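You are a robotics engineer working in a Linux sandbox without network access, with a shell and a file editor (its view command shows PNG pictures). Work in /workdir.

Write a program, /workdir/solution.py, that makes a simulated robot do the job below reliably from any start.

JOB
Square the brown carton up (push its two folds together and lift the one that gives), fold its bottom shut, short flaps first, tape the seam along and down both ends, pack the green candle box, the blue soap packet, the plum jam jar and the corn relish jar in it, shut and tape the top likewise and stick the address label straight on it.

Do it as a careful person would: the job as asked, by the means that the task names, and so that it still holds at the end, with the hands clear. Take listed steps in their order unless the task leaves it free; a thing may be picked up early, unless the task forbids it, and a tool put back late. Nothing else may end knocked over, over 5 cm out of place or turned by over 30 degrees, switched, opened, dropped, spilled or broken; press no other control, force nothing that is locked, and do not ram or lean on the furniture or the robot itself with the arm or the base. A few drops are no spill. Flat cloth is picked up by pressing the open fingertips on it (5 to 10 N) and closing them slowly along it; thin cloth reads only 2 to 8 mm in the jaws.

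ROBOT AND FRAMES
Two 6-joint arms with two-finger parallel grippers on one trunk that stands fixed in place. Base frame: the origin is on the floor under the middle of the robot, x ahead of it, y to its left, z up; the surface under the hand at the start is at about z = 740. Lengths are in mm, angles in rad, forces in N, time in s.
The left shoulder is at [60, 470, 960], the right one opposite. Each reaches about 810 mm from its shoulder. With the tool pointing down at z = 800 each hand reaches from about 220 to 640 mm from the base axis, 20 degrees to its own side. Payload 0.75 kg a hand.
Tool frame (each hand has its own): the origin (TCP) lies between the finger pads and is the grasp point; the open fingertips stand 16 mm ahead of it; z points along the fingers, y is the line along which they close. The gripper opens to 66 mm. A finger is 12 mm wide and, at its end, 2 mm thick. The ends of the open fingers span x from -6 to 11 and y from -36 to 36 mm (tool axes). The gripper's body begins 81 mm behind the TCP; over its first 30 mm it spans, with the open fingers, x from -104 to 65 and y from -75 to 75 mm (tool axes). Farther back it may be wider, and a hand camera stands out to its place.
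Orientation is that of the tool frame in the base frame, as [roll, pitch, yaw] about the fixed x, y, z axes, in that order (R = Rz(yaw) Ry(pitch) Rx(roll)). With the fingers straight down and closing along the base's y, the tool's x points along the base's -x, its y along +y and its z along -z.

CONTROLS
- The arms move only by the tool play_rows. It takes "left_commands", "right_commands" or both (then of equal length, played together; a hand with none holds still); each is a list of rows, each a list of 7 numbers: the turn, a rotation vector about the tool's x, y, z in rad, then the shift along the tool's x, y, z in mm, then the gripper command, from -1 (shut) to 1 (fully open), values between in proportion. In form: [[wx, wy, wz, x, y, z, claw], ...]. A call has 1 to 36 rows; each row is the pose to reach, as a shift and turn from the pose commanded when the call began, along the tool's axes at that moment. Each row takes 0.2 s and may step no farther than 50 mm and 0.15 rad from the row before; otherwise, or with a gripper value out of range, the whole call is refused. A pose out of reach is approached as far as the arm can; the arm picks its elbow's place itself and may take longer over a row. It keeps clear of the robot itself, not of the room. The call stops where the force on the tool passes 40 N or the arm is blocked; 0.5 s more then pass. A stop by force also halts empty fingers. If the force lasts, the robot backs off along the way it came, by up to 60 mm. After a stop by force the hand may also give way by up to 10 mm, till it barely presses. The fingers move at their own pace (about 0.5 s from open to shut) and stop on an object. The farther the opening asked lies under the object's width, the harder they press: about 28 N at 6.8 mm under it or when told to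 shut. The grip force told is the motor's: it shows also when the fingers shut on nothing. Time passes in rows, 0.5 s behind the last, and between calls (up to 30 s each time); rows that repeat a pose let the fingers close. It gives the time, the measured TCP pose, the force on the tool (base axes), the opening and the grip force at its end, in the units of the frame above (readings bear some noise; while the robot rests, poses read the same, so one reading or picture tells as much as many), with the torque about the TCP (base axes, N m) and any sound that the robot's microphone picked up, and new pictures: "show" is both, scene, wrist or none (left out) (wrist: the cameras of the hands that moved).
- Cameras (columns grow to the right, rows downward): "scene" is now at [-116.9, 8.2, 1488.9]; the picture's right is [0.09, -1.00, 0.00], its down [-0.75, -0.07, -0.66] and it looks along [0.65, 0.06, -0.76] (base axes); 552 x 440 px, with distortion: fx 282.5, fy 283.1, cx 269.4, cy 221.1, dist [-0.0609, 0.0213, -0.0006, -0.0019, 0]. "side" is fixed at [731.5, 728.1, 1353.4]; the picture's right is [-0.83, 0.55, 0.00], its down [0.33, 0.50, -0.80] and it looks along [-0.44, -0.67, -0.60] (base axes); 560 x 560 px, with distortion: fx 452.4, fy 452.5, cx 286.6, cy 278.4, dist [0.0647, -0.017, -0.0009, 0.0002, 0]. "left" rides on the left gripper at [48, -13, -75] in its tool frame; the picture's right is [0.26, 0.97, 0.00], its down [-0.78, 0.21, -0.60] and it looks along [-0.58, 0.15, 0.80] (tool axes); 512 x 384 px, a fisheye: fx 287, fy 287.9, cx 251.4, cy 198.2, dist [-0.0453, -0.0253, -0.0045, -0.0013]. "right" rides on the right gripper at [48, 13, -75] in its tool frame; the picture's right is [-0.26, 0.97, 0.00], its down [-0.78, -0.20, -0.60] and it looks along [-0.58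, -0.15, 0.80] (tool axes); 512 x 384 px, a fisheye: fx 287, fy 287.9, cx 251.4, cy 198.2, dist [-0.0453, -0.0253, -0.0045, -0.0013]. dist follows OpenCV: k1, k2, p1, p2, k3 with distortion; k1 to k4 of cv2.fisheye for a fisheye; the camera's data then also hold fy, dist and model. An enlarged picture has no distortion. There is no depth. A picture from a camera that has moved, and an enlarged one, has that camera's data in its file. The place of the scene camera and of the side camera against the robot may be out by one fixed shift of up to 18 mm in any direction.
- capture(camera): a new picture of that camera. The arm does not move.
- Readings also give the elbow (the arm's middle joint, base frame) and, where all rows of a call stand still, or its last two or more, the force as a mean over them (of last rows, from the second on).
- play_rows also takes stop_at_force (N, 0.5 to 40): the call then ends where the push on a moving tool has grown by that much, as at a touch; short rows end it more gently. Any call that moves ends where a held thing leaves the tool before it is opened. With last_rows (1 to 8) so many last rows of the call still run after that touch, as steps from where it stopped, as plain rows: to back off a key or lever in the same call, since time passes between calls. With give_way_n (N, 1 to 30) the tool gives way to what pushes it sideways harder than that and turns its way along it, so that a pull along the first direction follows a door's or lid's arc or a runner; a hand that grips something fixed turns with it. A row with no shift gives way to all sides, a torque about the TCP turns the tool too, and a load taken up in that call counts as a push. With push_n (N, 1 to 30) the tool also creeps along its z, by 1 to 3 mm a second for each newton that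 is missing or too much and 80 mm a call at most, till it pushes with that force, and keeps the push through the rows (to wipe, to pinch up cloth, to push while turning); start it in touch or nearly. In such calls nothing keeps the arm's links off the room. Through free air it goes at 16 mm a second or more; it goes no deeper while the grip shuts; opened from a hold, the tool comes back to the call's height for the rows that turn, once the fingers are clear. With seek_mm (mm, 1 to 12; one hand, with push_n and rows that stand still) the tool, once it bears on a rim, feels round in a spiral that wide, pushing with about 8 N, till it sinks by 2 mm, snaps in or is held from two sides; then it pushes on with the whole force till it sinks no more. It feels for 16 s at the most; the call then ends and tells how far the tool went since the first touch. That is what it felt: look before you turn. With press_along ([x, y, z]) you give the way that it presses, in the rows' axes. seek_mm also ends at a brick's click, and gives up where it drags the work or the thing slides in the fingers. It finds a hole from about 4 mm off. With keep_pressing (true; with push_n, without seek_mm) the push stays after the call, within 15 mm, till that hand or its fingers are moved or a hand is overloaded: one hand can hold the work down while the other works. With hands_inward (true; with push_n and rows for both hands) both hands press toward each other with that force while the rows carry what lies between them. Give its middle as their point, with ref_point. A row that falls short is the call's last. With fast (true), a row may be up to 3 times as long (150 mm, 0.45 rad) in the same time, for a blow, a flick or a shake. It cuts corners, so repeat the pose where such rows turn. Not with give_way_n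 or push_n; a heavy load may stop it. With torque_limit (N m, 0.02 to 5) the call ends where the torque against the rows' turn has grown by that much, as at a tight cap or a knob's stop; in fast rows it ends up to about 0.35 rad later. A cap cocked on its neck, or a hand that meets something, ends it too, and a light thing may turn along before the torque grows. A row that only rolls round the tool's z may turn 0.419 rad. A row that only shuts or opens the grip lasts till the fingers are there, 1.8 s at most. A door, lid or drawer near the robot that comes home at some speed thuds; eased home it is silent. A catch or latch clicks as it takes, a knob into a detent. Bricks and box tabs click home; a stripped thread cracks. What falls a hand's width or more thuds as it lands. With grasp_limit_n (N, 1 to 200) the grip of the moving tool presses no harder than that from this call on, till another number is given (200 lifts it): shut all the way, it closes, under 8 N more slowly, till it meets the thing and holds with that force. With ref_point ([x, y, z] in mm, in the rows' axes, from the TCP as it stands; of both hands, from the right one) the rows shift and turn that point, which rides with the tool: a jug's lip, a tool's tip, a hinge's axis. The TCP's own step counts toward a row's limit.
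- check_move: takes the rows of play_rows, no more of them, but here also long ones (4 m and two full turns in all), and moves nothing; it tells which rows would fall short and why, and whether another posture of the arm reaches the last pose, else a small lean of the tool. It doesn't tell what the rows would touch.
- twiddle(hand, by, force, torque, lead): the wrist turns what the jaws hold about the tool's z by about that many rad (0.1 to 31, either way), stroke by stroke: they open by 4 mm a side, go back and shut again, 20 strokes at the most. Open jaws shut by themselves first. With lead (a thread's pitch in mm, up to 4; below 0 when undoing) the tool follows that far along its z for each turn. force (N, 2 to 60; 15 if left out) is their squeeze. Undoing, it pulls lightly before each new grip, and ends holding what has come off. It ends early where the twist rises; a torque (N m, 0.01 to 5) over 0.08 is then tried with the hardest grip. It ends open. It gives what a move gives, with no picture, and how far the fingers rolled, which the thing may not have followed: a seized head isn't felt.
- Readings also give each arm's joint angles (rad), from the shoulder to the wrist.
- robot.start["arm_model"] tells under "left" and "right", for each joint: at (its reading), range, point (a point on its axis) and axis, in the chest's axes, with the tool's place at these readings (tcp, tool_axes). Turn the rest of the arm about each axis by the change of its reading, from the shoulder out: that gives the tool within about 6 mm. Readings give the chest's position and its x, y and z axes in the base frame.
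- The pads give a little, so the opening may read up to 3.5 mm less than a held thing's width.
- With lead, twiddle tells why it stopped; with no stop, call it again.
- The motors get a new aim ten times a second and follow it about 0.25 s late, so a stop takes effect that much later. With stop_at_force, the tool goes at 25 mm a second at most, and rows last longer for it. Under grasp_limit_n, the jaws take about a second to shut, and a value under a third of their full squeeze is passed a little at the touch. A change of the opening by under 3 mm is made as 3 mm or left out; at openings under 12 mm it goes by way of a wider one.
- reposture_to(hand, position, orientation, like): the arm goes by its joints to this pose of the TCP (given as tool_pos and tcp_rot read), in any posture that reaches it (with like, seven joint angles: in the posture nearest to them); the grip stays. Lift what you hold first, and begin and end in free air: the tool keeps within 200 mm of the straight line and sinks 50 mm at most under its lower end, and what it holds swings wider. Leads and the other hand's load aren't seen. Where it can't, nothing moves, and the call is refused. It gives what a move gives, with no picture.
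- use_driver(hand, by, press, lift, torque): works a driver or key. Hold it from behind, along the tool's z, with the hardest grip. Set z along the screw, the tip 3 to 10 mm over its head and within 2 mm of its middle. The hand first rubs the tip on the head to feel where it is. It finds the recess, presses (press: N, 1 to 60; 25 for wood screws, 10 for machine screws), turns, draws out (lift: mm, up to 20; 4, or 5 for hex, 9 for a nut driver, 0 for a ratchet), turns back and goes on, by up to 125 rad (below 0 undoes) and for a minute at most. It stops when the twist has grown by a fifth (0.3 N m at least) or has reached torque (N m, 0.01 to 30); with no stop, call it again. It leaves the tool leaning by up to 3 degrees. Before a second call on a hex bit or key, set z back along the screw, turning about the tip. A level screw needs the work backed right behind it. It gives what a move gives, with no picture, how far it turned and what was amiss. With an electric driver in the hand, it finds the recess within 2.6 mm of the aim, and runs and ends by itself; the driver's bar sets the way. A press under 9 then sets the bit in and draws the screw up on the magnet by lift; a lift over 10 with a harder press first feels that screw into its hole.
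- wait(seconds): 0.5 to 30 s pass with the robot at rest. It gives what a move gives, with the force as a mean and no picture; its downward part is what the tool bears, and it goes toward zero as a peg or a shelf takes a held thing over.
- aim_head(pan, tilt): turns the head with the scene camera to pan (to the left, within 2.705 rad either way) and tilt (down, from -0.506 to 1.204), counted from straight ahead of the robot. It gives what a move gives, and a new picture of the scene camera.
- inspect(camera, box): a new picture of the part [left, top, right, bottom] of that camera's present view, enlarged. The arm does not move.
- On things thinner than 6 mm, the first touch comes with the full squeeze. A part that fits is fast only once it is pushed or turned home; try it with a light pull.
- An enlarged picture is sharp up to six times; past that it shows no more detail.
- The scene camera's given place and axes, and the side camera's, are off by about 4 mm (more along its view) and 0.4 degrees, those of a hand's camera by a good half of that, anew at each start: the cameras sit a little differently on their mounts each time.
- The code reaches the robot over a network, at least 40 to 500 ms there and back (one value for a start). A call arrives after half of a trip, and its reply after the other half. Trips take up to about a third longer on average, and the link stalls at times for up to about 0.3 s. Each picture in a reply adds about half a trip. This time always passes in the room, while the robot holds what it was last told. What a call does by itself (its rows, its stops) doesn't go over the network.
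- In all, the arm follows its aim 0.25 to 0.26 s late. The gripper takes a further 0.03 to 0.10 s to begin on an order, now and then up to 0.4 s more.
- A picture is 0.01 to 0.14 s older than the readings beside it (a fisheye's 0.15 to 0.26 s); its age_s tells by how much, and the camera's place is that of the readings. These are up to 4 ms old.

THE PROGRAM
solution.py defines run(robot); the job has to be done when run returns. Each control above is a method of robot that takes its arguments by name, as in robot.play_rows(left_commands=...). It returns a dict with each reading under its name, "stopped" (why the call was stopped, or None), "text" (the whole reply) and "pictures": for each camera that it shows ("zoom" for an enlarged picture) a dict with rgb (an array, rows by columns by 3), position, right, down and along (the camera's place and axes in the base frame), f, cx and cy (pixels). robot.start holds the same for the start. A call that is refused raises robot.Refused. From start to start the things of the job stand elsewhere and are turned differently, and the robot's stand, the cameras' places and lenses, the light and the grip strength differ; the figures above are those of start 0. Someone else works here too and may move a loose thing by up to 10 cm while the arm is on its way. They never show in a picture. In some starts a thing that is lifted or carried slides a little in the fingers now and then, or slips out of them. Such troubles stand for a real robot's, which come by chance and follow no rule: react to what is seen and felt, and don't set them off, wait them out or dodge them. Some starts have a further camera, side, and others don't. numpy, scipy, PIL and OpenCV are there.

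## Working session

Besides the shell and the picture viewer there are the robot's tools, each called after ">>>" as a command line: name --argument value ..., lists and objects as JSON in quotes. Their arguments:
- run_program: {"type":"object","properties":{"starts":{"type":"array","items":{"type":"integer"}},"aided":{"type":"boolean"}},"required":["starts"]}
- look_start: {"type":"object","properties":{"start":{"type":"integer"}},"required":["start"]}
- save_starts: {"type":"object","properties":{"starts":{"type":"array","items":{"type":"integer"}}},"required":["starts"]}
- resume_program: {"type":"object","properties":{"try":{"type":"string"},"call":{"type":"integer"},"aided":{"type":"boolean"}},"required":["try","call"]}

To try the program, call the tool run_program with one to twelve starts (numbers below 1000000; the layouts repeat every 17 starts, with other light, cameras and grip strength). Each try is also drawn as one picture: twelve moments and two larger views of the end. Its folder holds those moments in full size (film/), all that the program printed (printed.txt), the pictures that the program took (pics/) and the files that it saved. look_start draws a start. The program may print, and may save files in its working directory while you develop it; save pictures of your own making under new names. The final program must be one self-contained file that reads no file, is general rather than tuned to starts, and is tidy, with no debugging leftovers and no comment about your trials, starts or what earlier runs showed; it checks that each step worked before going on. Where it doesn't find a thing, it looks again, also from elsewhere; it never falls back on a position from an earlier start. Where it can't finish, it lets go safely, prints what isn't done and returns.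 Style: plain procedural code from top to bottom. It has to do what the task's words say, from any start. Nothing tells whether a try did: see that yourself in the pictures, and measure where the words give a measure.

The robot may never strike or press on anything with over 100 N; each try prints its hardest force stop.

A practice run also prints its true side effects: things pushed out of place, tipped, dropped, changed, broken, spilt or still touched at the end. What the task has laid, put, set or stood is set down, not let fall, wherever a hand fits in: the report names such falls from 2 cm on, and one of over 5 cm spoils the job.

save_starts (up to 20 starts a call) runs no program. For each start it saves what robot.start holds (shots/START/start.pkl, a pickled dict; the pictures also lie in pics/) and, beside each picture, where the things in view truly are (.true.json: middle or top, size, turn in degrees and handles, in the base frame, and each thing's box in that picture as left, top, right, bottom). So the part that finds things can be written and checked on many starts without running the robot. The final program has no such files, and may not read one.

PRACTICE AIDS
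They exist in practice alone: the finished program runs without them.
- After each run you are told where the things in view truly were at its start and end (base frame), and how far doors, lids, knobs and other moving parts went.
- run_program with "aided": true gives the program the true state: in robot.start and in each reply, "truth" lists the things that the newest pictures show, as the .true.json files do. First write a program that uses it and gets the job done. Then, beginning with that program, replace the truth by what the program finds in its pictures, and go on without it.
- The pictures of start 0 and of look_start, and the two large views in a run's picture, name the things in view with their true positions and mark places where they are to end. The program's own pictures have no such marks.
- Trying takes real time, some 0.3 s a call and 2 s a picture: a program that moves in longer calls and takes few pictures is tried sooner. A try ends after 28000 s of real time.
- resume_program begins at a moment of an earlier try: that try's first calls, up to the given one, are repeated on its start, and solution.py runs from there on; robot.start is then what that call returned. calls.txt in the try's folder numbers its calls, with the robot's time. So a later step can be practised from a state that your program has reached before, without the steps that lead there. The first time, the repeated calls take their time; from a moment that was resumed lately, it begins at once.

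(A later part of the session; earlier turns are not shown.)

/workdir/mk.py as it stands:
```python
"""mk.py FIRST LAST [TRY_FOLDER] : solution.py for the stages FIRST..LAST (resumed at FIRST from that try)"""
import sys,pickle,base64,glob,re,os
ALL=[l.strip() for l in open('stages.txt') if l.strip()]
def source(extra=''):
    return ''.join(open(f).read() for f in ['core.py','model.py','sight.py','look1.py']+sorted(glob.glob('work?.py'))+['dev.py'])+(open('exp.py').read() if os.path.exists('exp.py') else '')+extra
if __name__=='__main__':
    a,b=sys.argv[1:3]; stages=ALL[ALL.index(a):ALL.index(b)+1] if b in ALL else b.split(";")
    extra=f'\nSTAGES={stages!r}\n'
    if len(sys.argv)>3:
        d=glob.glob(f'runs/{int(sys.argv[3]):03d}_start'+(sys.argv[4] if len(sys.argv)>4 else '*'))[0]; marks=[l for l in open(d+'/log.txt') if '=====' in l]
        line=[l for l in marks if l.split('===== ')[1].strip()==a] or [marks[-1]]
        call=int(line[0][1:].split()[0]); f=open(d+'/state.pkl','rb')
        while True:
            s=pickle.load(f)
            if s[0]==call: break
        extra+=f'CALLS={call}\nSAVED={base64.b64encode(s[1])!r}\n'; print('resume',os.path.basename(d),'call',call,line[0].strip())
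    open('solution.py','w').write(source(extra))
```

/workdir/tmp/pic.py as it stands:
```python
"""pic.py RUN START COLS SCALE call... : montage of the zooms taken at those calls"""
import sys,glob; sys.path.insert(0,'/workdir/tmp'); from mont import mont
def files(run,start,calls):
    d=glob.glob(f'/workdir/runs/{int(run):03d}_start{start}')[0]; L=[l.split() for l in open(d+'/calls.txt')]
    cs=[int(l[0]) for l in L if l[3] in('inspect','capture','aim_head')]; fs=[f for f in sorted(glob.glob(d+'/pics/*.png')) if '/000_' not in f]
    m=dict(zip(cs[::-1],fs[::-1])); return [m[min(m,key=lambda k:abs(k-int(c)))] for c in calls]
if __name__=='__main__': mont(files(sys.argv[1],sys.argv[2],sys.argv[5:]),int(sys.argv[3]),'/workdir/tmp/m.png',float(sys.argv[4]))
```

View /workdir/tmp/m.png

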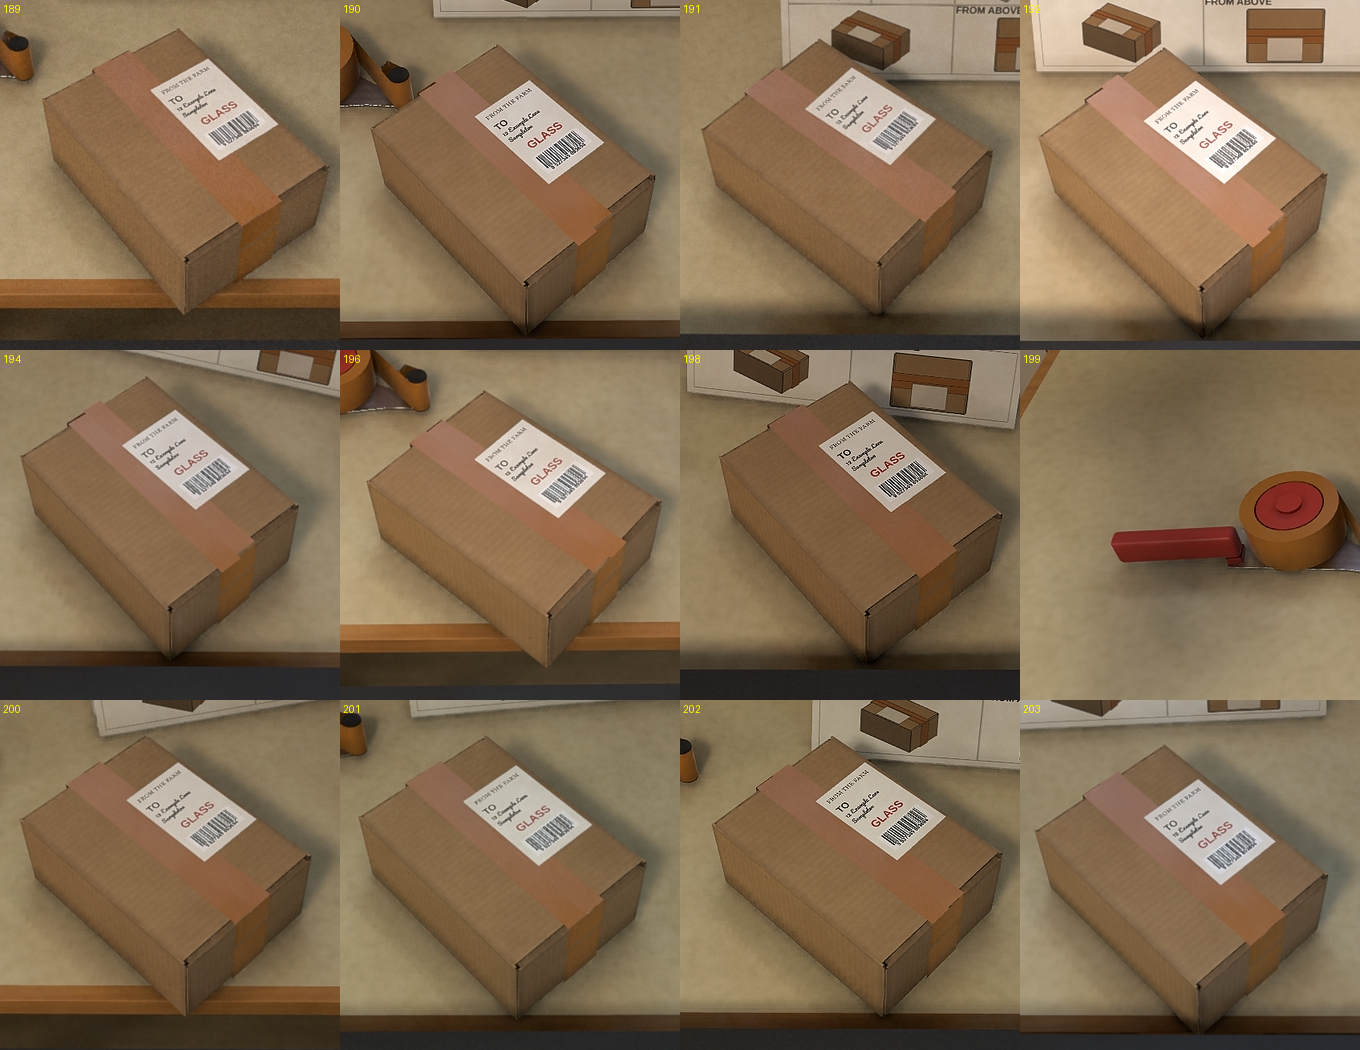

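View /workdir/tmp/m2.png

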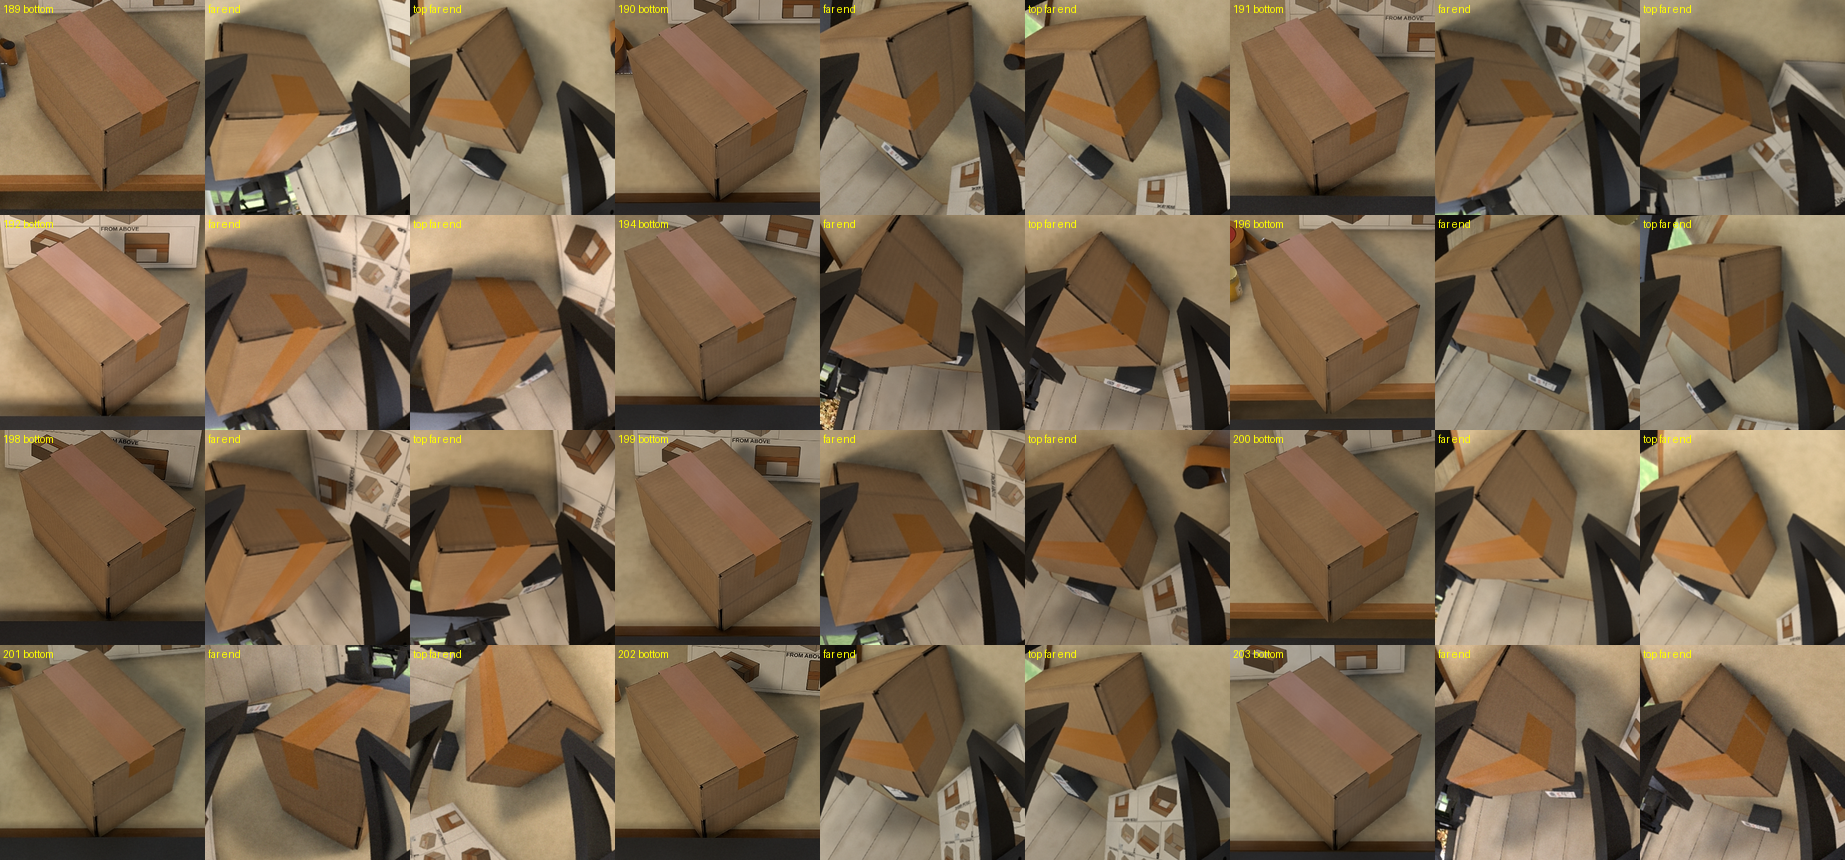

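```bash
cd /workdir && cat work1.py
```

```text
# ------------------------------------------------- squaring and standing up

STATION_YAW = 35.0


def left_fold(wall, share):
    """Where the left fold is; once the carton is half open, it comes that share of the way to the right one."""
    box = WORLD['box']
    come = share * SHORT * np.diff(np.interp([box['wall'], wall], [48, 88], [0, 1]))[0]
    return box['middle'] + ((LONG + SHORT * cosd(box['wall'])) / 2 - come) * box['u']


def left_fold_keys(walls, share, swing, tilt, offset):
    """The edge of the shut left fingertips is at the left fold, which stays on the table."""
    u, n = box_axes()
    keys = []
    for wall in walls:
        point = left_fold(wall, share) + u + offset * n + np.interp(wall, [40, 52, 88], [5, 8.5, 11]) * Z
        R = turn(u, -tilt) @ turn(Z, swing) @ leaning(-u, max(19, wall - 56))
        keys.append((point - R @ [11, 0, 16], R, 0))
    return keys


def right_fold_keys(walls, share, offset, flip):
    """The outer right fingertip sits in the groove of the right fold and leads it along its arc.

    From square on, the inner fingertip presses on top and the outer one lies behind the wall.
    """
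    u, n = box_axes()

    def key(wall, radius, inward, up, lean, opening, finger):
        along = inward - LONG - 1 - radius * cosd(wall)
        point = left_fold(wall, share) + along * u + offset * n + (4.5 + radius * sind(wall) + up) * Z
        return tips_at(point, axes(u * sind(lean) - Z * cosd(lean), flip * u), opening, finger * flip)

    keys = []
    for wall in walls:
        if wall <= 88:
            keys.append(key(wall, SHORT - np.interp(wall, [30, 80], [0, 6]), 0, 0,
                            np.interp(wall, [20, 60], [15, 12]), 54, -1))
        elif wall == 89:
            keys.append(key(88, SHORT, 45, -3, 0, 44, 1))
        elif wall == 91:
            keys.append(key(88, SHORT, 57, -3, 25, OPEN, 1))
        else:
            keys.append(key(wall, SHORT, 55 - 28 * np.tan(np.radians(wall - 90)), -3, 25, OPEN, 1))
    return keys


def fold_path(hand, walls, way):
    """From above the table beside the fold, then along its arc."""
    keys = (left_fold_keys if hand == 'left' else right_fold_keys)(np.maximum(walls, WORLD['box']['wall']), *way)
    out = 12 * SIDE[hand] * box_axes()[0]
    return [shifted(keys[0], out + 50 * Z), shifted(keys[0], out + 8 * Z), *keys,
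            shifted(keys[-1], out + 10 * Z), shifted(keys[-1], 2 * out + 45 * Z)]


def fold_ways():
    """How each hand is best turned to its fold, and how the two share the way."""
    def best(hand, ways, walls):
        return ways[choose(hand, [fold_path(hand, walls, way) for way in ways])[0]]

    walls = [2, 8, 30, 60, 88, 91, 128]
    offset = best('right', [(0.4, offset, flip) for offset in (0, 20, -20, 35) for flip in (1, -1)], walls)[1]
    left = best('left', [(share, swing, tilt, across) for swing in (0, -20, 20) for tilt in (0, 20, 35)
                         for share in (0.8, 0.4, 0) for across in (0, 35, -25) if abs(across - offset) < 50],
                [2, 30, 55, 70, 88])
    return {'left': left, 'right': best('right', [(left[0], offset, flip) for flip in (1, -1)], walls)}


def press_folds(force):
    for hand in HANDS:
        ARM[hand]['force'] = -force * SIDE[hand] * WORLD['box']['u']


def span():
    return np.linalg.norm(pose('left')[0] - pose('right')[0])


def leave_folds():
    u = WORLD['box']['u']
    ease(*HANDS)
    play({h: [shifted(aim(h), 14 * SIDE[h] * u + up * Z) for up in (4, 50)] for h in HANDS}, step=12)
    look_at_carton()


def free_carton():
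    """Two fingertips slide the flat carton out from under the robot's stand and away from the feeder."""
    def options():
        keys = [tips_at(WORLD['box']['middle'] - a * u + 10 * Z, leaning(heading(yaw), 0, flip), 50)
                for a in (70, 110, 30) for yaw in (50, 90, 10) for flip in (-1, 1)]
        return [[shifted(k, 50 * Z), shifted(k, 9 * Z), k, shifted(k, way), shifted(k, way + 50 * Z)] for k in keys]

    for _ in range(4):
        u, n = box_axes()
        ahead = 205 - WORLD['box']['middle'][0] + (LONG + SHORT) / 2 * abs(u[0]) + (HIGH / 2 + FLAP) * abs(n[0])
        low = [shifted(key, -10 * Z) for key in fold_path('right', [2, 8, 30], fold_ways()['right'])]
        aside = 18 - room_along('right', low, 'feeder')
        if max(ahead, aside) < 10:
            return
        way = (ahead > 0) * (ahead + 10) * X + (aside > 0) * (aside + 20) * u
        log('   option: drag', way)
        keys = approach({'right': options}, look_at_carton)['right']
        move('right', keys[1], step=20)
        feel({'right': -Z}, 30)
        bear('right', 11)
        nudge('right', way, step=7)
        note('dragged')
        ease('right')
        move('right', keys[-1])
        set_box(middle=WORLD['box']['middle'] + way)
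        look_at_carton()


def lift_fold(ways, walls, height):
    """The left fingertips stand on the table; the right one pushes the carton against them and lifts.

    If the carton opens, this returns each hand's keys for the angles in walls, put right by what was felt.
    """
    keys = approach({h: lambda h=h: [fold_path(h, walls[h], ways[h])] for h in HANDS}, look_at_carton)
    u = WORLD['box']['u']
    play({h: k[1:2] for h, k in keys.items()}, step=20)
    if not feel({h: -Z for h in HANDS}, 39):
        raise Trouble('the hands do not feel the table')
    level = pose('right')[0][2] + height
    log('touch', *[(pose(h)[0] - keys[h][2][0])[2].round(1) for h in HANDS])
    if (pose('right')[0] - keys['right'][2][0])[2] > -1:
        WORLD['blocks']['feeder'][1][:] += 10
        raise Trouble('the right hand has met something above the table')
    for along in (0, 7, 7):
        nudge('right', along * u + np.clip(level - pose('right')[0][2], -2, 2 if along else height) * Z, step=5)
    if not feel({'right': u}, 36):
        return None
    for force in (10, 20):
        press_folds(force)
        play({h: [aim(h)] for h in HANDS})
    note(f"squeezed at {pose('right')[0][2] - level + height:.1f}")
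    keys = {h: [shifted(key, aim(h)[0] - k[2][0]) for key in k[2:]] for h, k in keys.items()}
    before = span()
    move('right', *keys['right'][1:3], step=8)
    press_folds(13)
    play({'left': [aim('left')], 'right': keys['right'][3:7]}, step=12)
    note(f'lifted {span() - before:.1f}'); peek()
    if -26 < span() - before < -6 and lag('left', Z) > -5 and (push('right', u) > 4 or DRY):
        return keys
    ease(*HANDS)
    play({'left': [aim('left')], 'right': keys['right'][5::-1]}, step=12)
    return None


def catch_fold(ways, walls):
    """Take both folds of a carton that has sunk back half way."""
    keys = approach({h: lambda h=h: [fold_path(h, walls[h], ways[h])] for h in HANDS}, look_at_carton)
    play({h: k[1:2] for h, k in keys.items()}, step=20)
    feel({'left': -Z}, 39)
    keys['left'] = [shifted(key, (pose('left')[0] - keys['left'][2][0] + 4) * Z) for key in keys['left']]
    play({h: k[2:3] for h, k in keys.items()}, step=6)
    press_folds(8)
    play({h: k[2:9] for h, k in keys.items()}, step=12)
    return {h: k[2:] for h, k in keys.items()}


def step_behind_wall(holding, behind):
    """The inner right fingertip holds the upper wall while the outer one steps over the edge."""
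    ARM['right']['force'] = -8 * Z
    for _ in range(3):
        move('right', holding, step=8, bend=4)
        bear('right', 14)
        jaws('right', OPEN)
        move('right', *behind, step=8, bend=4)
        note('caged'); peek()
        if lag('right', -Z) < 22:
            return
    raise Trouble('the fingertip is not behind the wall')


def square_up():
    """Push the folds together and lift the right one; bend the walls past square to set them."""
    rise = [2, *range(8, 89, 4)]
    walls = {'left': rise, 'right': [*rise, 89, 91, *range(92, 129, 4), *range(124, 99, -4)]}
    for height in (9, 10.5, 7.5, 12, 6, 9):
        ways = fold_ways()
        keys = lift_fold(ways, walls, height) if WORLD['box']['wall'] < 8 else catch_fold(ways, walls)
        if keys:
            break
        leave_folds()
    else:
        raise Trouble('no fold gives')
    square, u = len(rise), WORLD['box']['u']
    for force, first, last in ((10, 7, 12), (6, 12, 17), (3, 17, square)):
        press_folds(force)
        play({h: k[first:last] for h, k in keys.items()}, step=14)
        note('arc')
    step_behind_wall(keys['right'][square], keys['right'][square + 1:square + 4])
    set_box(middle=left_fold(88, ways['left'][0]) - (LONG / 2 - 12 + SHORT / 2 * cosd(112)) * u, wall=112)
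    ease('left')
    move('left', *keys['left'][-2:])
    park('left')
    bear('right', 13)
    for first in (square + 4, square + 8):
        move('right', *keys['right'][first:first + 4], step=12)
        bear('right', 12)
        note('bent'); peek()
    move('right', *keys['right'][square + 12:-2], step=12)
    look_at_carton(walls=(0, -20, 20, -45, -70))
    if WORLD['box']['wall'] < 80:
        raise Trouble('the carton did not open')


def upper_wall():
    """The middle of the lying carton's upper wall."""
    box = WORLD['box']
    return (box['middle'] - SHORT / 2 * cosd(box['wall']) * box['u']
            + (SHORT * sind(box['wall']) + 1.5 * CARD) * Z)


def carrying_keys(slant, offset, delay, flip):
    """Pinch the upper bottom flap, then carry the carton, bottom up, to the station."""
    u, n = box_axes()
    start, goal = upper_wall(), WORLD['station']

    def key(wall, M, bent, opening):
        flap, normal = M @ [0, cosd(bent), sind(bent)], M @ [0, -sind(bent), cosd(bent)]
        point = wall + M @ [offset, HIGH / 2, 0] + (FLAP - 17) * flap
        return point, axes(M[:, 0] * sind(slant) - flap * cosd(slant), flip * normal), opening

    lying = np.c_[u, n, Z]
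    pinch = key(start, lying, 22, OPEN)
    keys = [shifted(pinch, -55 * pinch[1][:, 2] - 20 * Z), shifted(pinch, -10 * Z), shifted(pinch, 0, 0)]
    for t, height in ((0, 125), (0.05, 175), (0.15, 190), (0.3, 200), (0.5, 200), (0.75, 190), (1, 170), (1, 132)):
        M = turn(Z, (STATION_YAW - yaw_of(u)) * t**delay) @ turn(u, 90 * t) @ lying
        middle = (start + (goal - start) * t) * [1, 1, 0] + (TABLE + height) * Z
        keys.append(key(middle + M @ [-20 * t, 0, SHORT / 2], M, np.interp(t, [0.5, 1], [22, 3]), 0))
    return keys + [shifted(keys[-1], 0, OPEN), shifted(keys[-1], -55 * keys[-1][1][:, 2], OPEN)]


def stand_up():
    """The left hand keeps the carton open while the right one takes it and stands it up."""
    def holding(along):
        keys = [tips_at(upper_wall() + along * WORLD['box']['u'], slanting(azimuth, lean, flip), 0)
                for azimuth in (180, 210, 240) for lean in (25, 40) for flip in (1, -1)]
        return [[shifted(k, 45 * Z), shifted(k, -3 * Z), shifted(k, 60 * Z)] for k in keys]

    over_base = np.clip(100 + SHORT * cosd(WORLD['box']['wall']), 0, 55)  # pressed beyond its base, it may tip
    along = next((a for a in np.arange(over_base, 100, 15) if rate('left', holding(a))[0] > 20), 100)
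    held = approach({'left': lambda: holding(along)}, look_at_carton, ('carton',))['left']
    ARM['left']['force'] = -5 * Z
    move('left', held[1], step=12)
    note('left holds')
    ease('right')
    nudge('right', 45 * Z - 15 * WORLD['box']['u'], step=12)
    look_at_carton(walls=(0, -25, -60))
    if WORLD['box']['wall'] > 125:
        nudge('left', SHORT * (sind(122) - sind(WORLD['box']['wall'])) * Z, step=6)
        look_at_carton(walls=(0, -25, -60))
    if WORLD['box']['wall'] < 75:
        raise Trouble('the carton fell shut again')
    turned = max(0, yaw_of(WORLD['box']['u']) - 97)
    ways = [(slant - turned, offset, delay, flip) for slant in (35, 45, 25) for offset in (0, -35)
            for delay in (1, 0.5, 2) for flip in (1, -1)]
    keys = approach({'right': lambda: [carrying_keys(*way) for way in ways]}, look_at_carton)['right']
    move('right', keys[1], step=15)
    move('right', keys[2], keys[2], keys[2], step=5)
    note('pinched')
    if not 1 < gap('right') < 7:
        raise Trouble('the flap is not between the fingers')
    ease('left')
    move('left', held[2], step=20)
    park('left')
    WORLD['doubts'].append({'state': 'standing', 'middle': WORLD['station'], 'u': heading(STATION_YAW), 'wall': 82})
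    move('right', *keys[3:-3], step=22)
    if gap('right') < 1:
        raise Trouble('the carton slipped out of the fingers')
    move('right', keys[-3], step=8); peek(); note('down')
    jaws('right', OPEN)
    move('right', keys[-1], step=15)
    set_box(**WORLD['doubts'][-1])
    look_at_carton(walls=(0, -15, 12))


def open_carton():
    if WORLD['box']['state'] == 'lying':
        WORLD['doubts'] = [{'state': 'lying', 'u': WORLD['box']['u'], 'wall': wall} for wall in (2.2, 25, 45, 85, 115)]
        clear_goods()
        if WORLD['box']['wall'] < 8:
            free_carton()
            clear_goods()
        if WORLD['box']['wall'] < 84:
            square_up()
        stand_up()


# --------------------------------------------------------- folding the flaps

def front_wall():
    """The middle of the front wall's upper crease, also while the carton is askew."""
    wall = WORLD['box']['wall']
    return at((SHORT / 2 + 2) * cosd(wall), (SHORT / 2 + 2) * sind(wall), 0)


def draw_into_place(middle, yaw):
    """Pinch the front flap from above and draw the carton there."""
    def keys(tilt, lean, flip):
        def key(crease, u, opening, tilt):
            R = turn(u, -tilt) @ axes(-Z * cosd(lean) - u * sind(lean), flip * np.cross(Z, u))
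            return tips_at(crease + 40 * u + tilt / 2 * np.cross(Z, u) + 61 * Z, R, opening)

        place = middle + (SHORT / 2 + 2) * heading(yaw + 90) + (at(0, 0, -1)[2] - TABLE) * Z
        pinch = key(front_wall(), WORLD['box']['u'], OPEN, tilt)
        return [shifted(pinch, 50 * Z), pinch, shifted(pinch, 0, 0), key(place, heading(yaw), 0, 0)]

    way = approach({'left': lambda: [keys(tilt, lean, flip) for tilt in (0, 15) for lean in (0, 10, 20)
                                     for flip in (1, -1)]}, look_at_carton)['left']
    move('left', way[1], step=15)
    jaws('left', 0)
    if not 1 < gap('left') < 7:
        raise Trouble('the front flap is not between the fingers')
    move('left', way[3], step=12)
    set_box(middle=middle - SHORT / 2 * cosd(WORLD['box']['wall']) * heading(yaw), u=heading(yaw))


def release_flap():
    jaws('left', OPEN)
    nudge('left', 60 * Z)


def taping_place():
    """Where the left arm can bear the gun at both ends of the carton, and the gun's handle passes the leaflet."""
    for yaw in range(34 if WORLD['box']['state'] == 'standing' else 41, 48):
        middle = WORLD['station'] + np.interp(WORLD['station'][0], [365, 392], [2.8, 1.2]) * (yaw - 34) * Y
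        handle = middle + np.outer([330, 380, 435], heading(yaw)) + (at(0, 0, -10)[2] - TABLE) * Z
        if distance_to_block(handle, WORLD['blocks']['leaflet']).min() > 42:
            break
    log('   option: yaw', yaw)
    return middle, yaw + 2


def turn_for_taping():
    middle, yaw = taping_place()
    for slack in (13, 18, 24):
        lack = yaw - yaw_of(WORLD['box']['u'])
        if abs(lack) < 3.2 and np.linalg.norm(WORLD['box']['middle'] - middle) < slack:
            return
        draw_into_place(middle, yaw + np.clip(lack / 2, -1.5, 2))
        release_flap()
        look_at_carton()


def squaring_keys(lean):
    """Push the near flap beside the pinched wall: the carton comes square and the flap folds in."""
    u, n = box_axes()

    def key(wall, inward, height, opening, across):
        back = -u * cosd(wall) - n * sind(wall)
        out = np.cross(back, Z)
        point = front_wall() - (LONG / 2 + 2) * u + across * back + (2 - inward) * out + (height - 2) * Z
        return tips_at(point, leaning(-out, lean, -1), opening)

    wall = min(WORLD['box']['wall'], 90)
    steps = ((0, 66, 3, 60, 53), (15, 66, 5, 60, 53), (30, 64, 6, 54, 56), (45, 60, 6, 44, 61),
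             (60, 56, 5, 28, 68), (75, 52, 4, 16, 78), (90, 48, 2, 0, 80), (105, 46, 0, 0, 80))
    return [key(wall - 8, -25, 64, 60, 53), key(wall, 0, 64, 60, 53)] + [
        key(90, r * sind(fold) + more, r * cosd(fold), opening, across)
        for fold, r, more, opening, across in steps]


def creasing_keys(end, first, roll, flip):
    """Astride an end wall, one finger folds the short flap in and squeezes it against the wall.

    Bent that far, the flap springs back only to level.
    """
    u, n = box_axes()
    R = axes(-(Z * cosd(roll) + n * sind(roll)) * cosd(24) - end * u * sind(24), flip * end * u)
    steps = ((0, 66, 66), (25, 62, 66), (45, 56, 66), (70, 50, 66), (90, 48, 66), (110, 48, 66),
             (125, 47, 58), (140, 44, 44), (155, 40, 26), (165, 38, 15), (170, 38, 8))
    keys = [tips_at(on_short_flap(end, 0, r, fold), R, opening, -flip)
            for fold, r, opening in steps if fold >= first]
    way_out = [k for k in keys[:0:-1]] + [shifted(keys[1], 55 * Z - 15 * end * u)]
    return [shifted(keys[0], 20 * end * u + 8 * Z)] + keys + way_out


def finish_crease(hand, keys, done):
    """Play the rest of the creasing keys; a stiff flap needs a harder squeeze."""
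    half = len(keys) // 2 + 1
    move(hand, *keys[done:half], step=6)
    if gap(hand) > 11:
        jaws(hand, 4)
    note('creased')
    move(hand, *keys[half:], step=10)


def crease(hand, end, first):
    keys = approach({hand: lambda: [creasing_keys(end, first, roll, flip)
                                    for roll in (0, 10, 20, 30, -10) for flip in (1, -1)]}, look_at_carton)
    finish_crease(hand, keys[hand], 1)


def fold_bottom_short_flaps():
    draw_into_place(WORLD['station'], STATION_YAW)
    for _ in range(3):
        look_at_carton(walls=(0, -15, 15))
        keys = approach({'right': lambda: [squaring_keys(lean) for lean in (55, 50)]}, look_at_carton)['right']
        move('right', *keys[1:], step=6)
        note('squared')
        set_box(middle=WORLD['station'], wall=88, folds=[0, 0, 0, 95])
        look_at_carton()
        if abs(WORLD['box']['wall'] - 90) < 7:
            break
        move('right', *keys[::-1], step=12)
        set_box(folds=[0, 0, 0, 15])
    else:
        raise Trouble('the carton does not come square')
    R = aim('right')[1]
    move('right', tips_at(on_short_flap(-1, 0, 48, 80), R, 0), tips_at(on_short_flap(-1, 0, 52, 50), R, 10),
         tips_at(at(-128, 0, 48), R, 40), tips_at(at(-140, 0, 10), R, 56), tips_at(at(-136, 0, -22), R, 56),
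         tips_at(at(-127, 0, -22), R, 56), step=14)
    release_flap()
    set_box(folds=[0, 0, 0, 50])
    crease('left', 1, 0)
    set_box(folds=[0, 92, 0, 50])
    withdraw('right', 30)
    crease('right', -1, 25)
    set_box(folds=[0, 92, 0, 92])
    look_at_carton()


def long_flap_keys(side, a, first, R):
    keys = [tips_at(on_long_flap(side, a, 60, fold), R, 0) for fold in range(first, 91, 15)]
    return [shifted(keys[0], (25 - first) * side * box_axes()[1]), *keys, shifted(keys[-1], -5 * Z)]


def front_flap_options(first):
    return [long_flap_keys(1, 88, first, slanting(azimuth, lean, flip))
            for azimuth in (-90, -110) for lean in (40, 46) for flip in (1, -1)]


def back_flap_keys(first):
    """The shut fingers fold the back flap; in five more keys one of them reaches over the seam."""
    R = slanting(40, 43, 1)
    point, raised = on_long_flap(-1, 80, 60, 90) - 6 * Z, turn(turn(Z, 40) @ box_axes()[0], 12) @ R
    return [*long_flap_keys(-1, 80, first, R), *[tips_at(point, raised, w, 1) for w in (0, 22, 44, OPEN)],
            tips_at(point - 4 * Z, R, OPEN, 1)]


def hold_seam(keys):
    """The right hand takes over both long flaps, which frees the left one."""
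    set_box(folds=[88, 92, 88, 92])
    WORLD['doubts'] = [{'folds': [50, 92, back, 92]} for back in (50, -40)]
    note('folded'); peek()
    move('right', *keys, step=7, bend=4)
    bear('right', 9)
    note('holding')
    n = box_axes()[1]
    move('left', shifted(aim('left'), 20 * n + 40 * Z), shifted(aim('left'), 100 * n + 100 * Z))
    if likeliest(look_at_carton(), [{}, *WORLD['doubts']]) or lag('right', -Z) > 32:
        raise Trouble('the long flaps are not held shut')


def hold_taped_seam():
    keys = approach({'right': lambda: [[shifted(back_flap_keys(0)[-1], up * Z) for up in (60, 0)]]}, look_at_carton)
    move('right', keys['right'][1], step=10)
    bear('right', 9)


def fold_long_flaps():
    first = -45 if min(WORLD['box']['folds']) < 0 else 0
    keys = approach({'left': lambda: front_flap_options(first), 'right': lambda: [back_flap_keys(first)]}, look_at_carton)
    play({'left': keys['left'][1:], 'right': keys['right'][1:-5]}, step=7)
    hold_seam(keys['right'][-5:])
```

```bash
cd /workdir && export OMP_NUM_THREADS=1 && awk '$2>110 && $2<560 && $4!="play_rows"{printf "%s:%s ", $1,$2}' runs/137_start203/calls.txt; echo; cat tmp/cl.py; cat tmp/probe.py
```

```text
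51:110.3 55:125.7 111:193.0 118:209.2 119:210.2 120:210.6 123:220.7 171:279.5 178:291.6 179:292.5 180:292.9 183:304.6 232:366.3 239:377.4 240:378.4 241:378.8 245:391.9 275:436.7 278:446.8 283:452.2 286:462.7 298:489.9 300:496.9 306:503.3 308:510.6 313:520.7 318:533.4 327:555.7 
"""cl.py RUN START a b : calls with their durations"""
import sys,glob
L=[l.split() for l in open(glob.glob(f'/workdir/runs/{int(sys.argv[1]):03d}_start{sys.argv[2]}')[0]+'/calls.txt')]
print(' '.join(f"{l[0]}:{float(l[1])-float(p[1]):.1f}{'' if l[3]=='play_rows' else l[3][0]}" for p,l in zip(L,L[1:]) if int(sys.argv[3])<=int(l[0])<=int(sys.argv[4])))
def run(robot):
    print(robot.start['text'][:200])
    r = robot.inspect(camera='scene', box=[130, 110, 330, 270])
    for t in r.get('truth', []):
        if 'relish' in t['name'] or t['name']=='brown carton': print(t['name'], t.get('now'), t.get('centre'), t.get('tilt'), t.get('yaw'))
    robot.capture(camera='left')
    try: robot.inspect(camera='side', box=[120, 100, 440, 420])
    except Exception as e: print(e)
```

```bash
cd /workdir && export OMP_NUM_THREADS=1 && python3 tmp/cl.py 137 203 51 300; python3 tmp/pic.py 137 203 4 0.75 55 111 118 123 171 178 232 239 245 275 286 298; ls runs/137_start203/film
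```

```text
51:0.4i 52:5.7 53:4.9 54:4.6 55:0.2i 56:1.1 57:1.1 58:1.3 59:1.0 60:0.9 61:0.9 62:0.9 63:0.9 64:1.1 65:0.9 66:0.9 67:1.0 68:1.1 69:1.1 70:1.1 71:1.0 72:0.9 73:0.9 74:0.9 75:1.0 76:0.9 77:0.9 78:0.9 79:0.9 80:1.8 81:1.6 82:1.7 83:2.4 84:1.8 85:1.3 86:2.4 87:2.9 88:1.3 89:4.6 90:0.9 91:0.9 92:0.9 93:1.0 94:0.9 95:0.9 96:1.5 97:1.0 98:0.9 99:0.9 100:0.9 101:0.9 102:0.9 103:1.6 104:0.9 105:0.9 106:0.9 107:0.9 108:1.0 109:0.9 110:2.1 111:0.2i 112:1.9 113:1.6 114:1.3 115:1.5 116:7.9 117:1.8 118:0.2i 119:1.0i 120:0.4i 121:5.9 122:4.0 123:0.2i 124:1.1 125:1.2 126:0.9 127:0.9 128:1.4 129:0.9 130:1.0 131:0.9 132:0.9 133:1.0 134:1.3 135:2.1 136:1.7 137:1.9 138:1.9 139:1.4 140:0.9 141:0.9 142:1.0 143:0.9 144:0.9 145:1.0 146:1.5 147:2.9 148:1.4 149:4.9 150:0.9 151:1.0 152:0.9 153:0.9 154:0.9 155:0.9 156:1.5 157:1.0 158:0.9 159:0.9 160:0.9 161:0.9 162:1.0 163:1.5 164:0.9 165:0.9 166:1.0 167:0.9 168:0.9 169:0.9 170:2.2 171:0.2i 172:2.0 173:1.5 174:1.3 175:1.6 176:3.7 177:1.7 178:0.3i 179:0.9i 180:0.4i 181:8.0 182:3.5 183:0.2i 184:1.2 185:1.0 186:1.0 187:1.0 188:1.3 189:1.0 190:1.0 191:0.9 192:0.9 193:1.0 194:0.9 195:1.5 196:2.2 197:1.7 198:1.7 199:1.7 200:1.3 201:0.9 202:1.0 203:0.9 204:0.9 205:0.9 206:0.9 207:1.6 208:2.9 209:1.3 210:7.1 211:0.9 212:0.9 213:1.0 214:0.9 215:0.9 216:0.9 217:1.6 218:0.9 219:0.9 220:0.9 221:0.9 222:0.9 223:1.0 224:1.5 225:0.9 226:0.9 227:1.0 228:0.9 229:0.9 230:0.9 231:2.2 232:0.2i 233:1.9 234:1.5 235:1.3 236:1.6 237:2.9 238:1.7 239:0.2i 240:1.0i 241:0.4i 242:5.4 243:4.5 244:3.0 245:0.2i 246:1.2 247:0.9 248:0.9 249:0.9 250:1.3 251:0.9 252:0.9 253:1.0 254:1.0 255:0.9 256:1.4 257:2.1 258:1.8 259:1.7 260:1.7 261:1.3 262:1.6 263:2.9 264:1.3 265:4.5 266:4.6 267:0.9 268:0.9 269:1.6 270:0.9 271:0.9 272:1.5 273:0.9 274:2.2 275:0.2i 276:5.3 277:4.5 278:0.3i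 279:1.1 280:1.0 281:1.6 282:1.5 283:0.2i 284:5.5 285:4.8 286:0.2i 287:1.1 288:1.1 289:1.5 290:1.5 291:1.8 292:4.7 293:4.8 294:5.5 295:1.7 296:1.8 297:1.5 298:0.2i 299:6.8 300:0.2i
00_0s.png
01_40s.png
02_95s.png
03_141s.png
04_220s.png
05_306s.png
06_474s.png
07_661s.png
08_821s.png
09_961s.png
10_1192s.png
11_1387s.png
```

View /workdir/tmp/m.png

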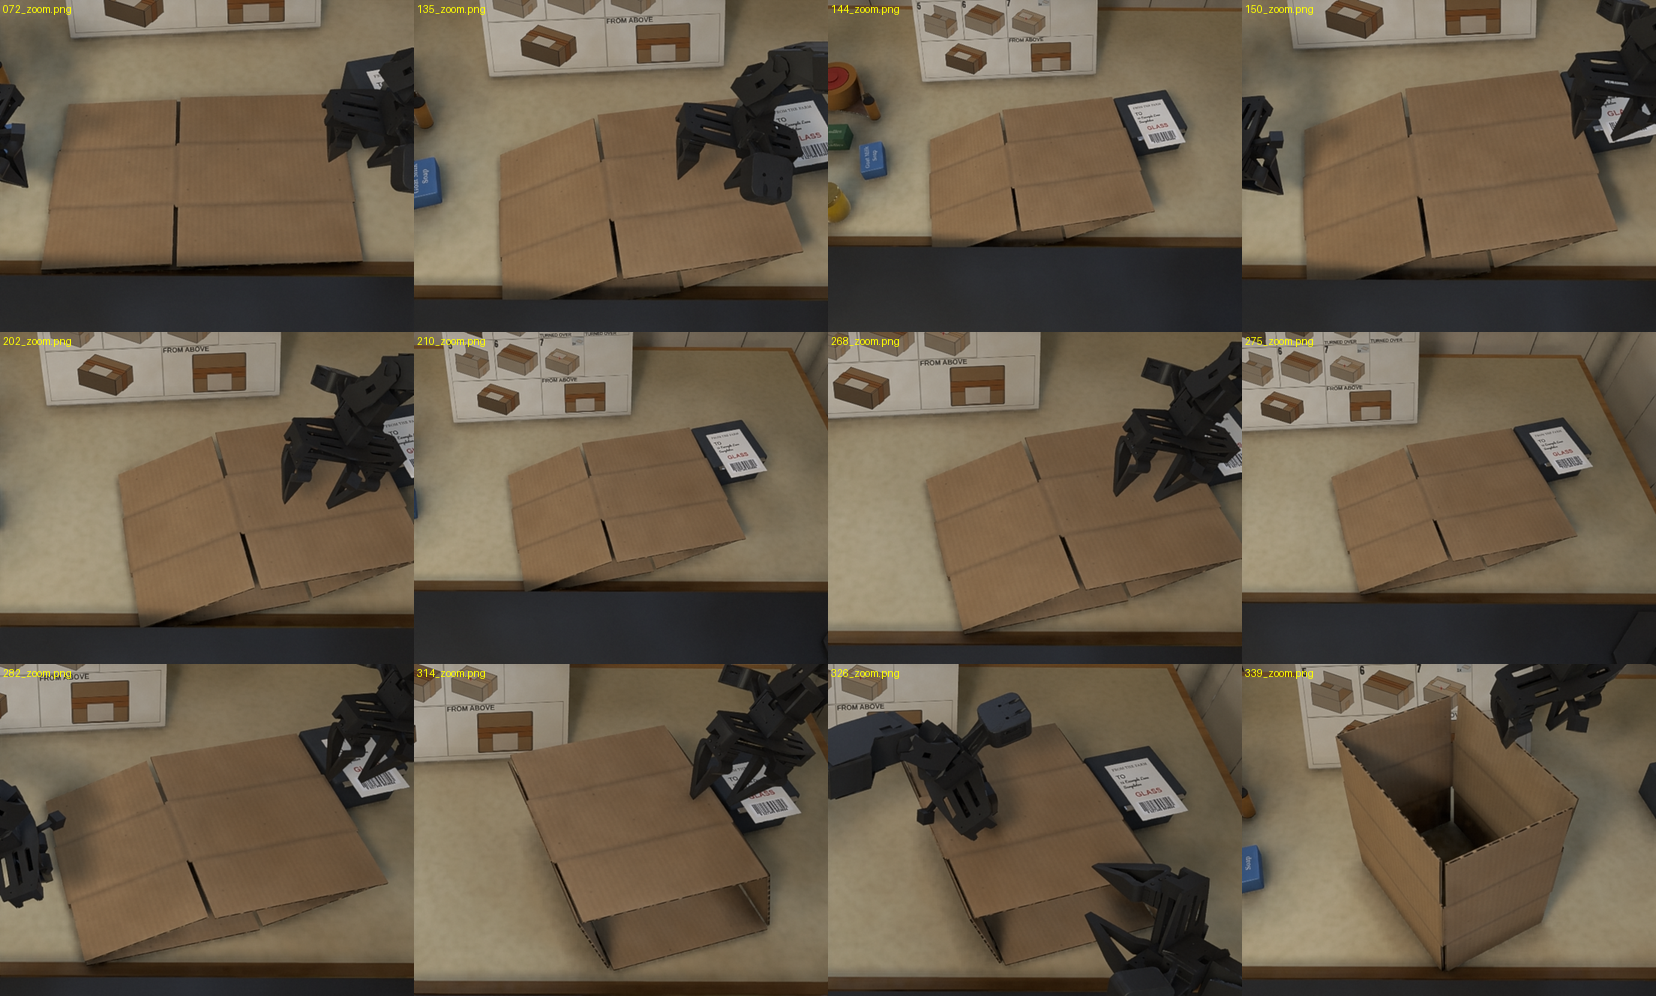

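```bash
cd /workdir && export OMP_NUM_THREADS=1 && cat stages.txt | tr '\n' ' '; grep -n "def peek" -A 8 dev.py | cut -c1-220; grep -n "def note" -A 8 dev.py | cut -c1-260; sed -n '/^def push/,/^def feel/p;/^def feel/,/^$/p' core.py; sed -n '/^def bear/,/^def ease/p' core.py; python3 mk.py survey open_carton
```

```text
survey calibrate open_carton fold_bottom_short_flaps turn_for_taping seal check_gun turn_top_up turn_for_taping2 spread_flaps pack,'green candle box' pack,'blue soap packet' pack,'plum jam jar' pack,'corn relish jar' seal2 lay_label let_label_go press_label check_gun2 75:def peek(side=False):
76-    if DRY: return
77-    (side_zoom if side else zoom)(WORLD['blocks']['carton'][0], 290); t = true_carton()
78-    if t: log(f'   true {t[0][:2].round()} yaw {yaw_of(t[1]):.0f} wall {t[2]:.0f}', t[3])
79-def run(robot):
80-    LINK['calls'] = globals().get('CALLS', 0); connect(Counting(robot)); WORLD.update(blocks={}, things={}, held=None, label=None, taped=None, doubts=[])
81-    if not DRY and 'side' in robot.start.get('pictures', {}): WORLD['side'] = {k: v for k, v in develop(robot.start, 'side').items() if k in ('position', 'f', 'middle', 'axes')}
82-    if 'SAVED' in globals():
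83-        a, w, e = pickle.loads(base64.b64decode(SAVED)); ARM.update(a); WORLD.update(w); ERRORS.update(e); CASTS.update(w.get('casts', {}))
35:def note(tag):
36-    if DRY: return
37-    log(tag, *[f"{h[0]}: e={pose(h)[0]-aim(h)[0]} F={np.array(LINK['reply'][h+'_contact_force']).round()} gap={gap(h):.0f}/{LINK['reply'][h+'_finger_force']:.0f}N" for h in HANDS])
38-_choose = choose
39-def choose(hand, options, skip=('carton', 'arm'), held=False):
40-    i, q = _choose(hand, options, skip, held); keys = options[i]; Q = trace(hand, keys, q)
41-    c = clearances(hand, Q, max(k[2] for k in keys), skip); c = {n: round(v.min()) for n, v in c.items() if v.min() < (5 if DRY else 15) and (n != 'table' or (LINK['stage'] == 'turn_over' and v.min() < -3)) and (n!='stand' or v.min()<-12)}
42-    m = min(map(joint_margin, Q)); b = np.abs(Q[:, 4]).min()
43-    e = Q[:,2].min()-CRANK
def push(hand, direction):
    return -np.array(LINK['reply'][hand + '_contact_force']) @ direction


def give(hand, direction):
    """How many mm the hand gives way to a newton."""
    return 1000 * np.sum((levers(hand, ARM[hand]['q']) @ direction)**2 / STIFFNESS)


def read_posture(hand):
    q = inverse(hand, *pose(hand), joints(hand))
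    return joints(hand) if q is None else q


# ------------------------------------------------------------------ motion

def adopt(hand):
    """Take the measured pose for the commanded one, as the robot does for both hands after a stop."""
    arm, q = ARM[hand], read_posture(hand)
    friction, sag = softness(q)
    arm.update(command=reading(hand), aim=(*pose(hand), arm['aim'][2]), q=q, target=q + arm['bias'],
               slack=np.clip((sag - arm['bias']) / friction, -1, 1))


def connect(robot):
    LINK.update(robot=robot, reply=robot.start)
    for hand in HANDS:
        ARM[hand] = {'aim': (None, None, OPEN), 'bias': np.zeros(6), 'offset': np.zeros(6),
                     'friction': np.array([1, 1, 0.8, 1, 0.9, 1]), 'load': None, 'force': np.zeros(3)}
        adopt(hand)


def commands_for(hand, keys):
    """Commands that lead the soft joints through the keys, and the arm's state after them."""
    arm = dict(ARM[hand])
    out = [(*arm['command'], arm['aim'][2])]
    for position, R, opening in keys:
        q = inverse(hand, position, R, arm['q'])
        if q is None or np.abs(q - arm['q']).max() > 0.7:
            raise Trouble(f'the {hand} hand cannot reach {position.round()}')
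        target = q + arm['bias']
        slack = np.clip(arm['slack'] + (target - arm['target']) / 0.001, -1, 1)
        arm.update(q=q, target=target, slack=slack, aim=(position, R, opening))
        friction, sag = softness(q)
        strain = levers(hand, q) @ arm['force'] / STIFFNESS if arm['force'].any() else 0
        lead = arm['friction'] * friction * slack - sag + strain
        out.append((*forward(hand, target - arm['offset'] + lead), opening))
    return out, arm


def play(keys, step=25.0, bend=6.0, **options):
    """Move through {hand: [key, ...]}, by at most step mm and bend degrees a row."""
    count = max(len(k) for k in keys.values())
    wanted = divide({h: [aim(h), *k, *[k[-1]] * (count - len(k))] for h, k in keys.items()},
                    step, bend)
    planned = {h: commands_for(h, k) for h, k in wanted.items()}
    path = divide({h: p[0] for h, p in planned.items()}, 49.0, 8.45)
    total = len(next(iter(path.values())))
    size = int(np.ceil(total / np.ceil(total / 36)))
    ARM.update({h: p[1] for h, p in planned.items()})
    for first in range(0, total, size):
        rows = {}
        for h in path:
            p0, R0 = ARM[h]['command']
            part = path[h][first:first + size]
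            rows[h + '_commands'] = [[*map(float, (*rotvec(R0.T @ R), *R0.T @ (p - p0))),
                                      float(np.clip(w / 33 - 1, -1, 1))] for p, R, w in part]
            ARM[h]['command'] = part[-1][:2]
        reply = LINK['reply'] = LINK['robot'].play_rows(**rows, **options)
        LINK['heard'] = LINK.get('heard', '') + ''.join(
            line for line in reply['text'].split('\n') if 'heard' in line)
        short = [h for h in path if h + ' hand out of reach' in reply['text']]
        idle = {h: [aim(h)] for h in HANDS if h not in path}
        for h in HANDS if reply['stopped'] else short:
            adopt(h)
        if short:
            raise Trouble(f'the {short[0]} hand fell short')
        if reply['stopped']:
            if 'held thing' not in reply['stopped'] or any(ARM[h]['load'] is not None for h in path):
                raise Trouble(reply['stopped'])
            row = first + int(reply['stopped'].split('row ')[1].split()[0].strip(':')) - 1
            return play({**idle, **{h: k[row * len(k) // total:] for h, k in wanted.items()}}, step, bend, **options)


def move(hand, *keys, **options):
    play({hand: keys}, **options)


def nudge(hand, shift, opening=None, **options):
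    move(hand, shifted(aim(hand), shift, opening), **options)


def withdraw(hand, distance, **options):
    nudge(hand, -distance * aim(hand)[1][:, 2], **options)


def jaws(hand, opening, **options):
    move(hand, *[shifted(aim(hand), 0, opening)] * 3, **options)


def settle(*hands):
    """Correct the joints until the hands stand where they are aimed.

    What a joint is off after it has turned back is half put down to its friction.
    """
    before = {h: ARM[h]['slack'] for h in hands}
    for _ in range(3):
        off = [h for h in hands if np.linalg.norm(pose(h)[0] - aim(h)[0]) > 1.6
               or angle_between(pose(h)[1], aim(h)[1]) > 1.2]
        if not off:
            return
        for hand in off:
            arm, error = ARM[hand], ARM[hand]['q'] - read_posture(hand)
            error[np.abs(error) < 0.0015] = 0
            share, before[hand] = np.where(arm['slack'] * before[hand] < 0, 0.5, 0.05), arm['slack']
            bias = np.clip(arm['bias'] + (1 - share) * error, -0.04, 0.04)
            arm.update(friction=np.clip(arm['friction'] + share * error * arm['slack'] / softness(arm['q'])[0], 0.4, 1.5),
                       bias=bias, target=arm['q'] + bias, slack=np.where(error, np.sign(error), arm['slack']))
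        play({h: [aim(h)] for h in off})


def rest(hand):
    """Aim at where the hand is, so that the joints' friction holds it there."""
    command = ARM[hand]['command']
    adopt(hand)
    ARM[hand].update(command=command, slack=np.zeros(6))
    move(hand, aim(hand))


def feel(directions, reach, step=3.0):
def feel(directions, reach, step=3.0):
    """Step along {hand: direction} until each hand meets something; say whether they did."""
    def effort(hand):
        return np.array([lag(hand, directions[hand]) / 3.5, push(hand, directions[hand]) / 7])

def bear(hand, force, direction=-Z):
    """Press with that many newtons, also through the moves that follow, until ease is called."""
    for _ in range(6):
        lack = force - push(hand, direction)
        if abs(lack) < 2.5:
            return
        ARM[hand]['force'] = np.clip(ARM[hand]['force'] @ direction + 0.8 * lack, -20, force + 12) * direction
        move(hand, aim(hand))


def ease(*hands):
```

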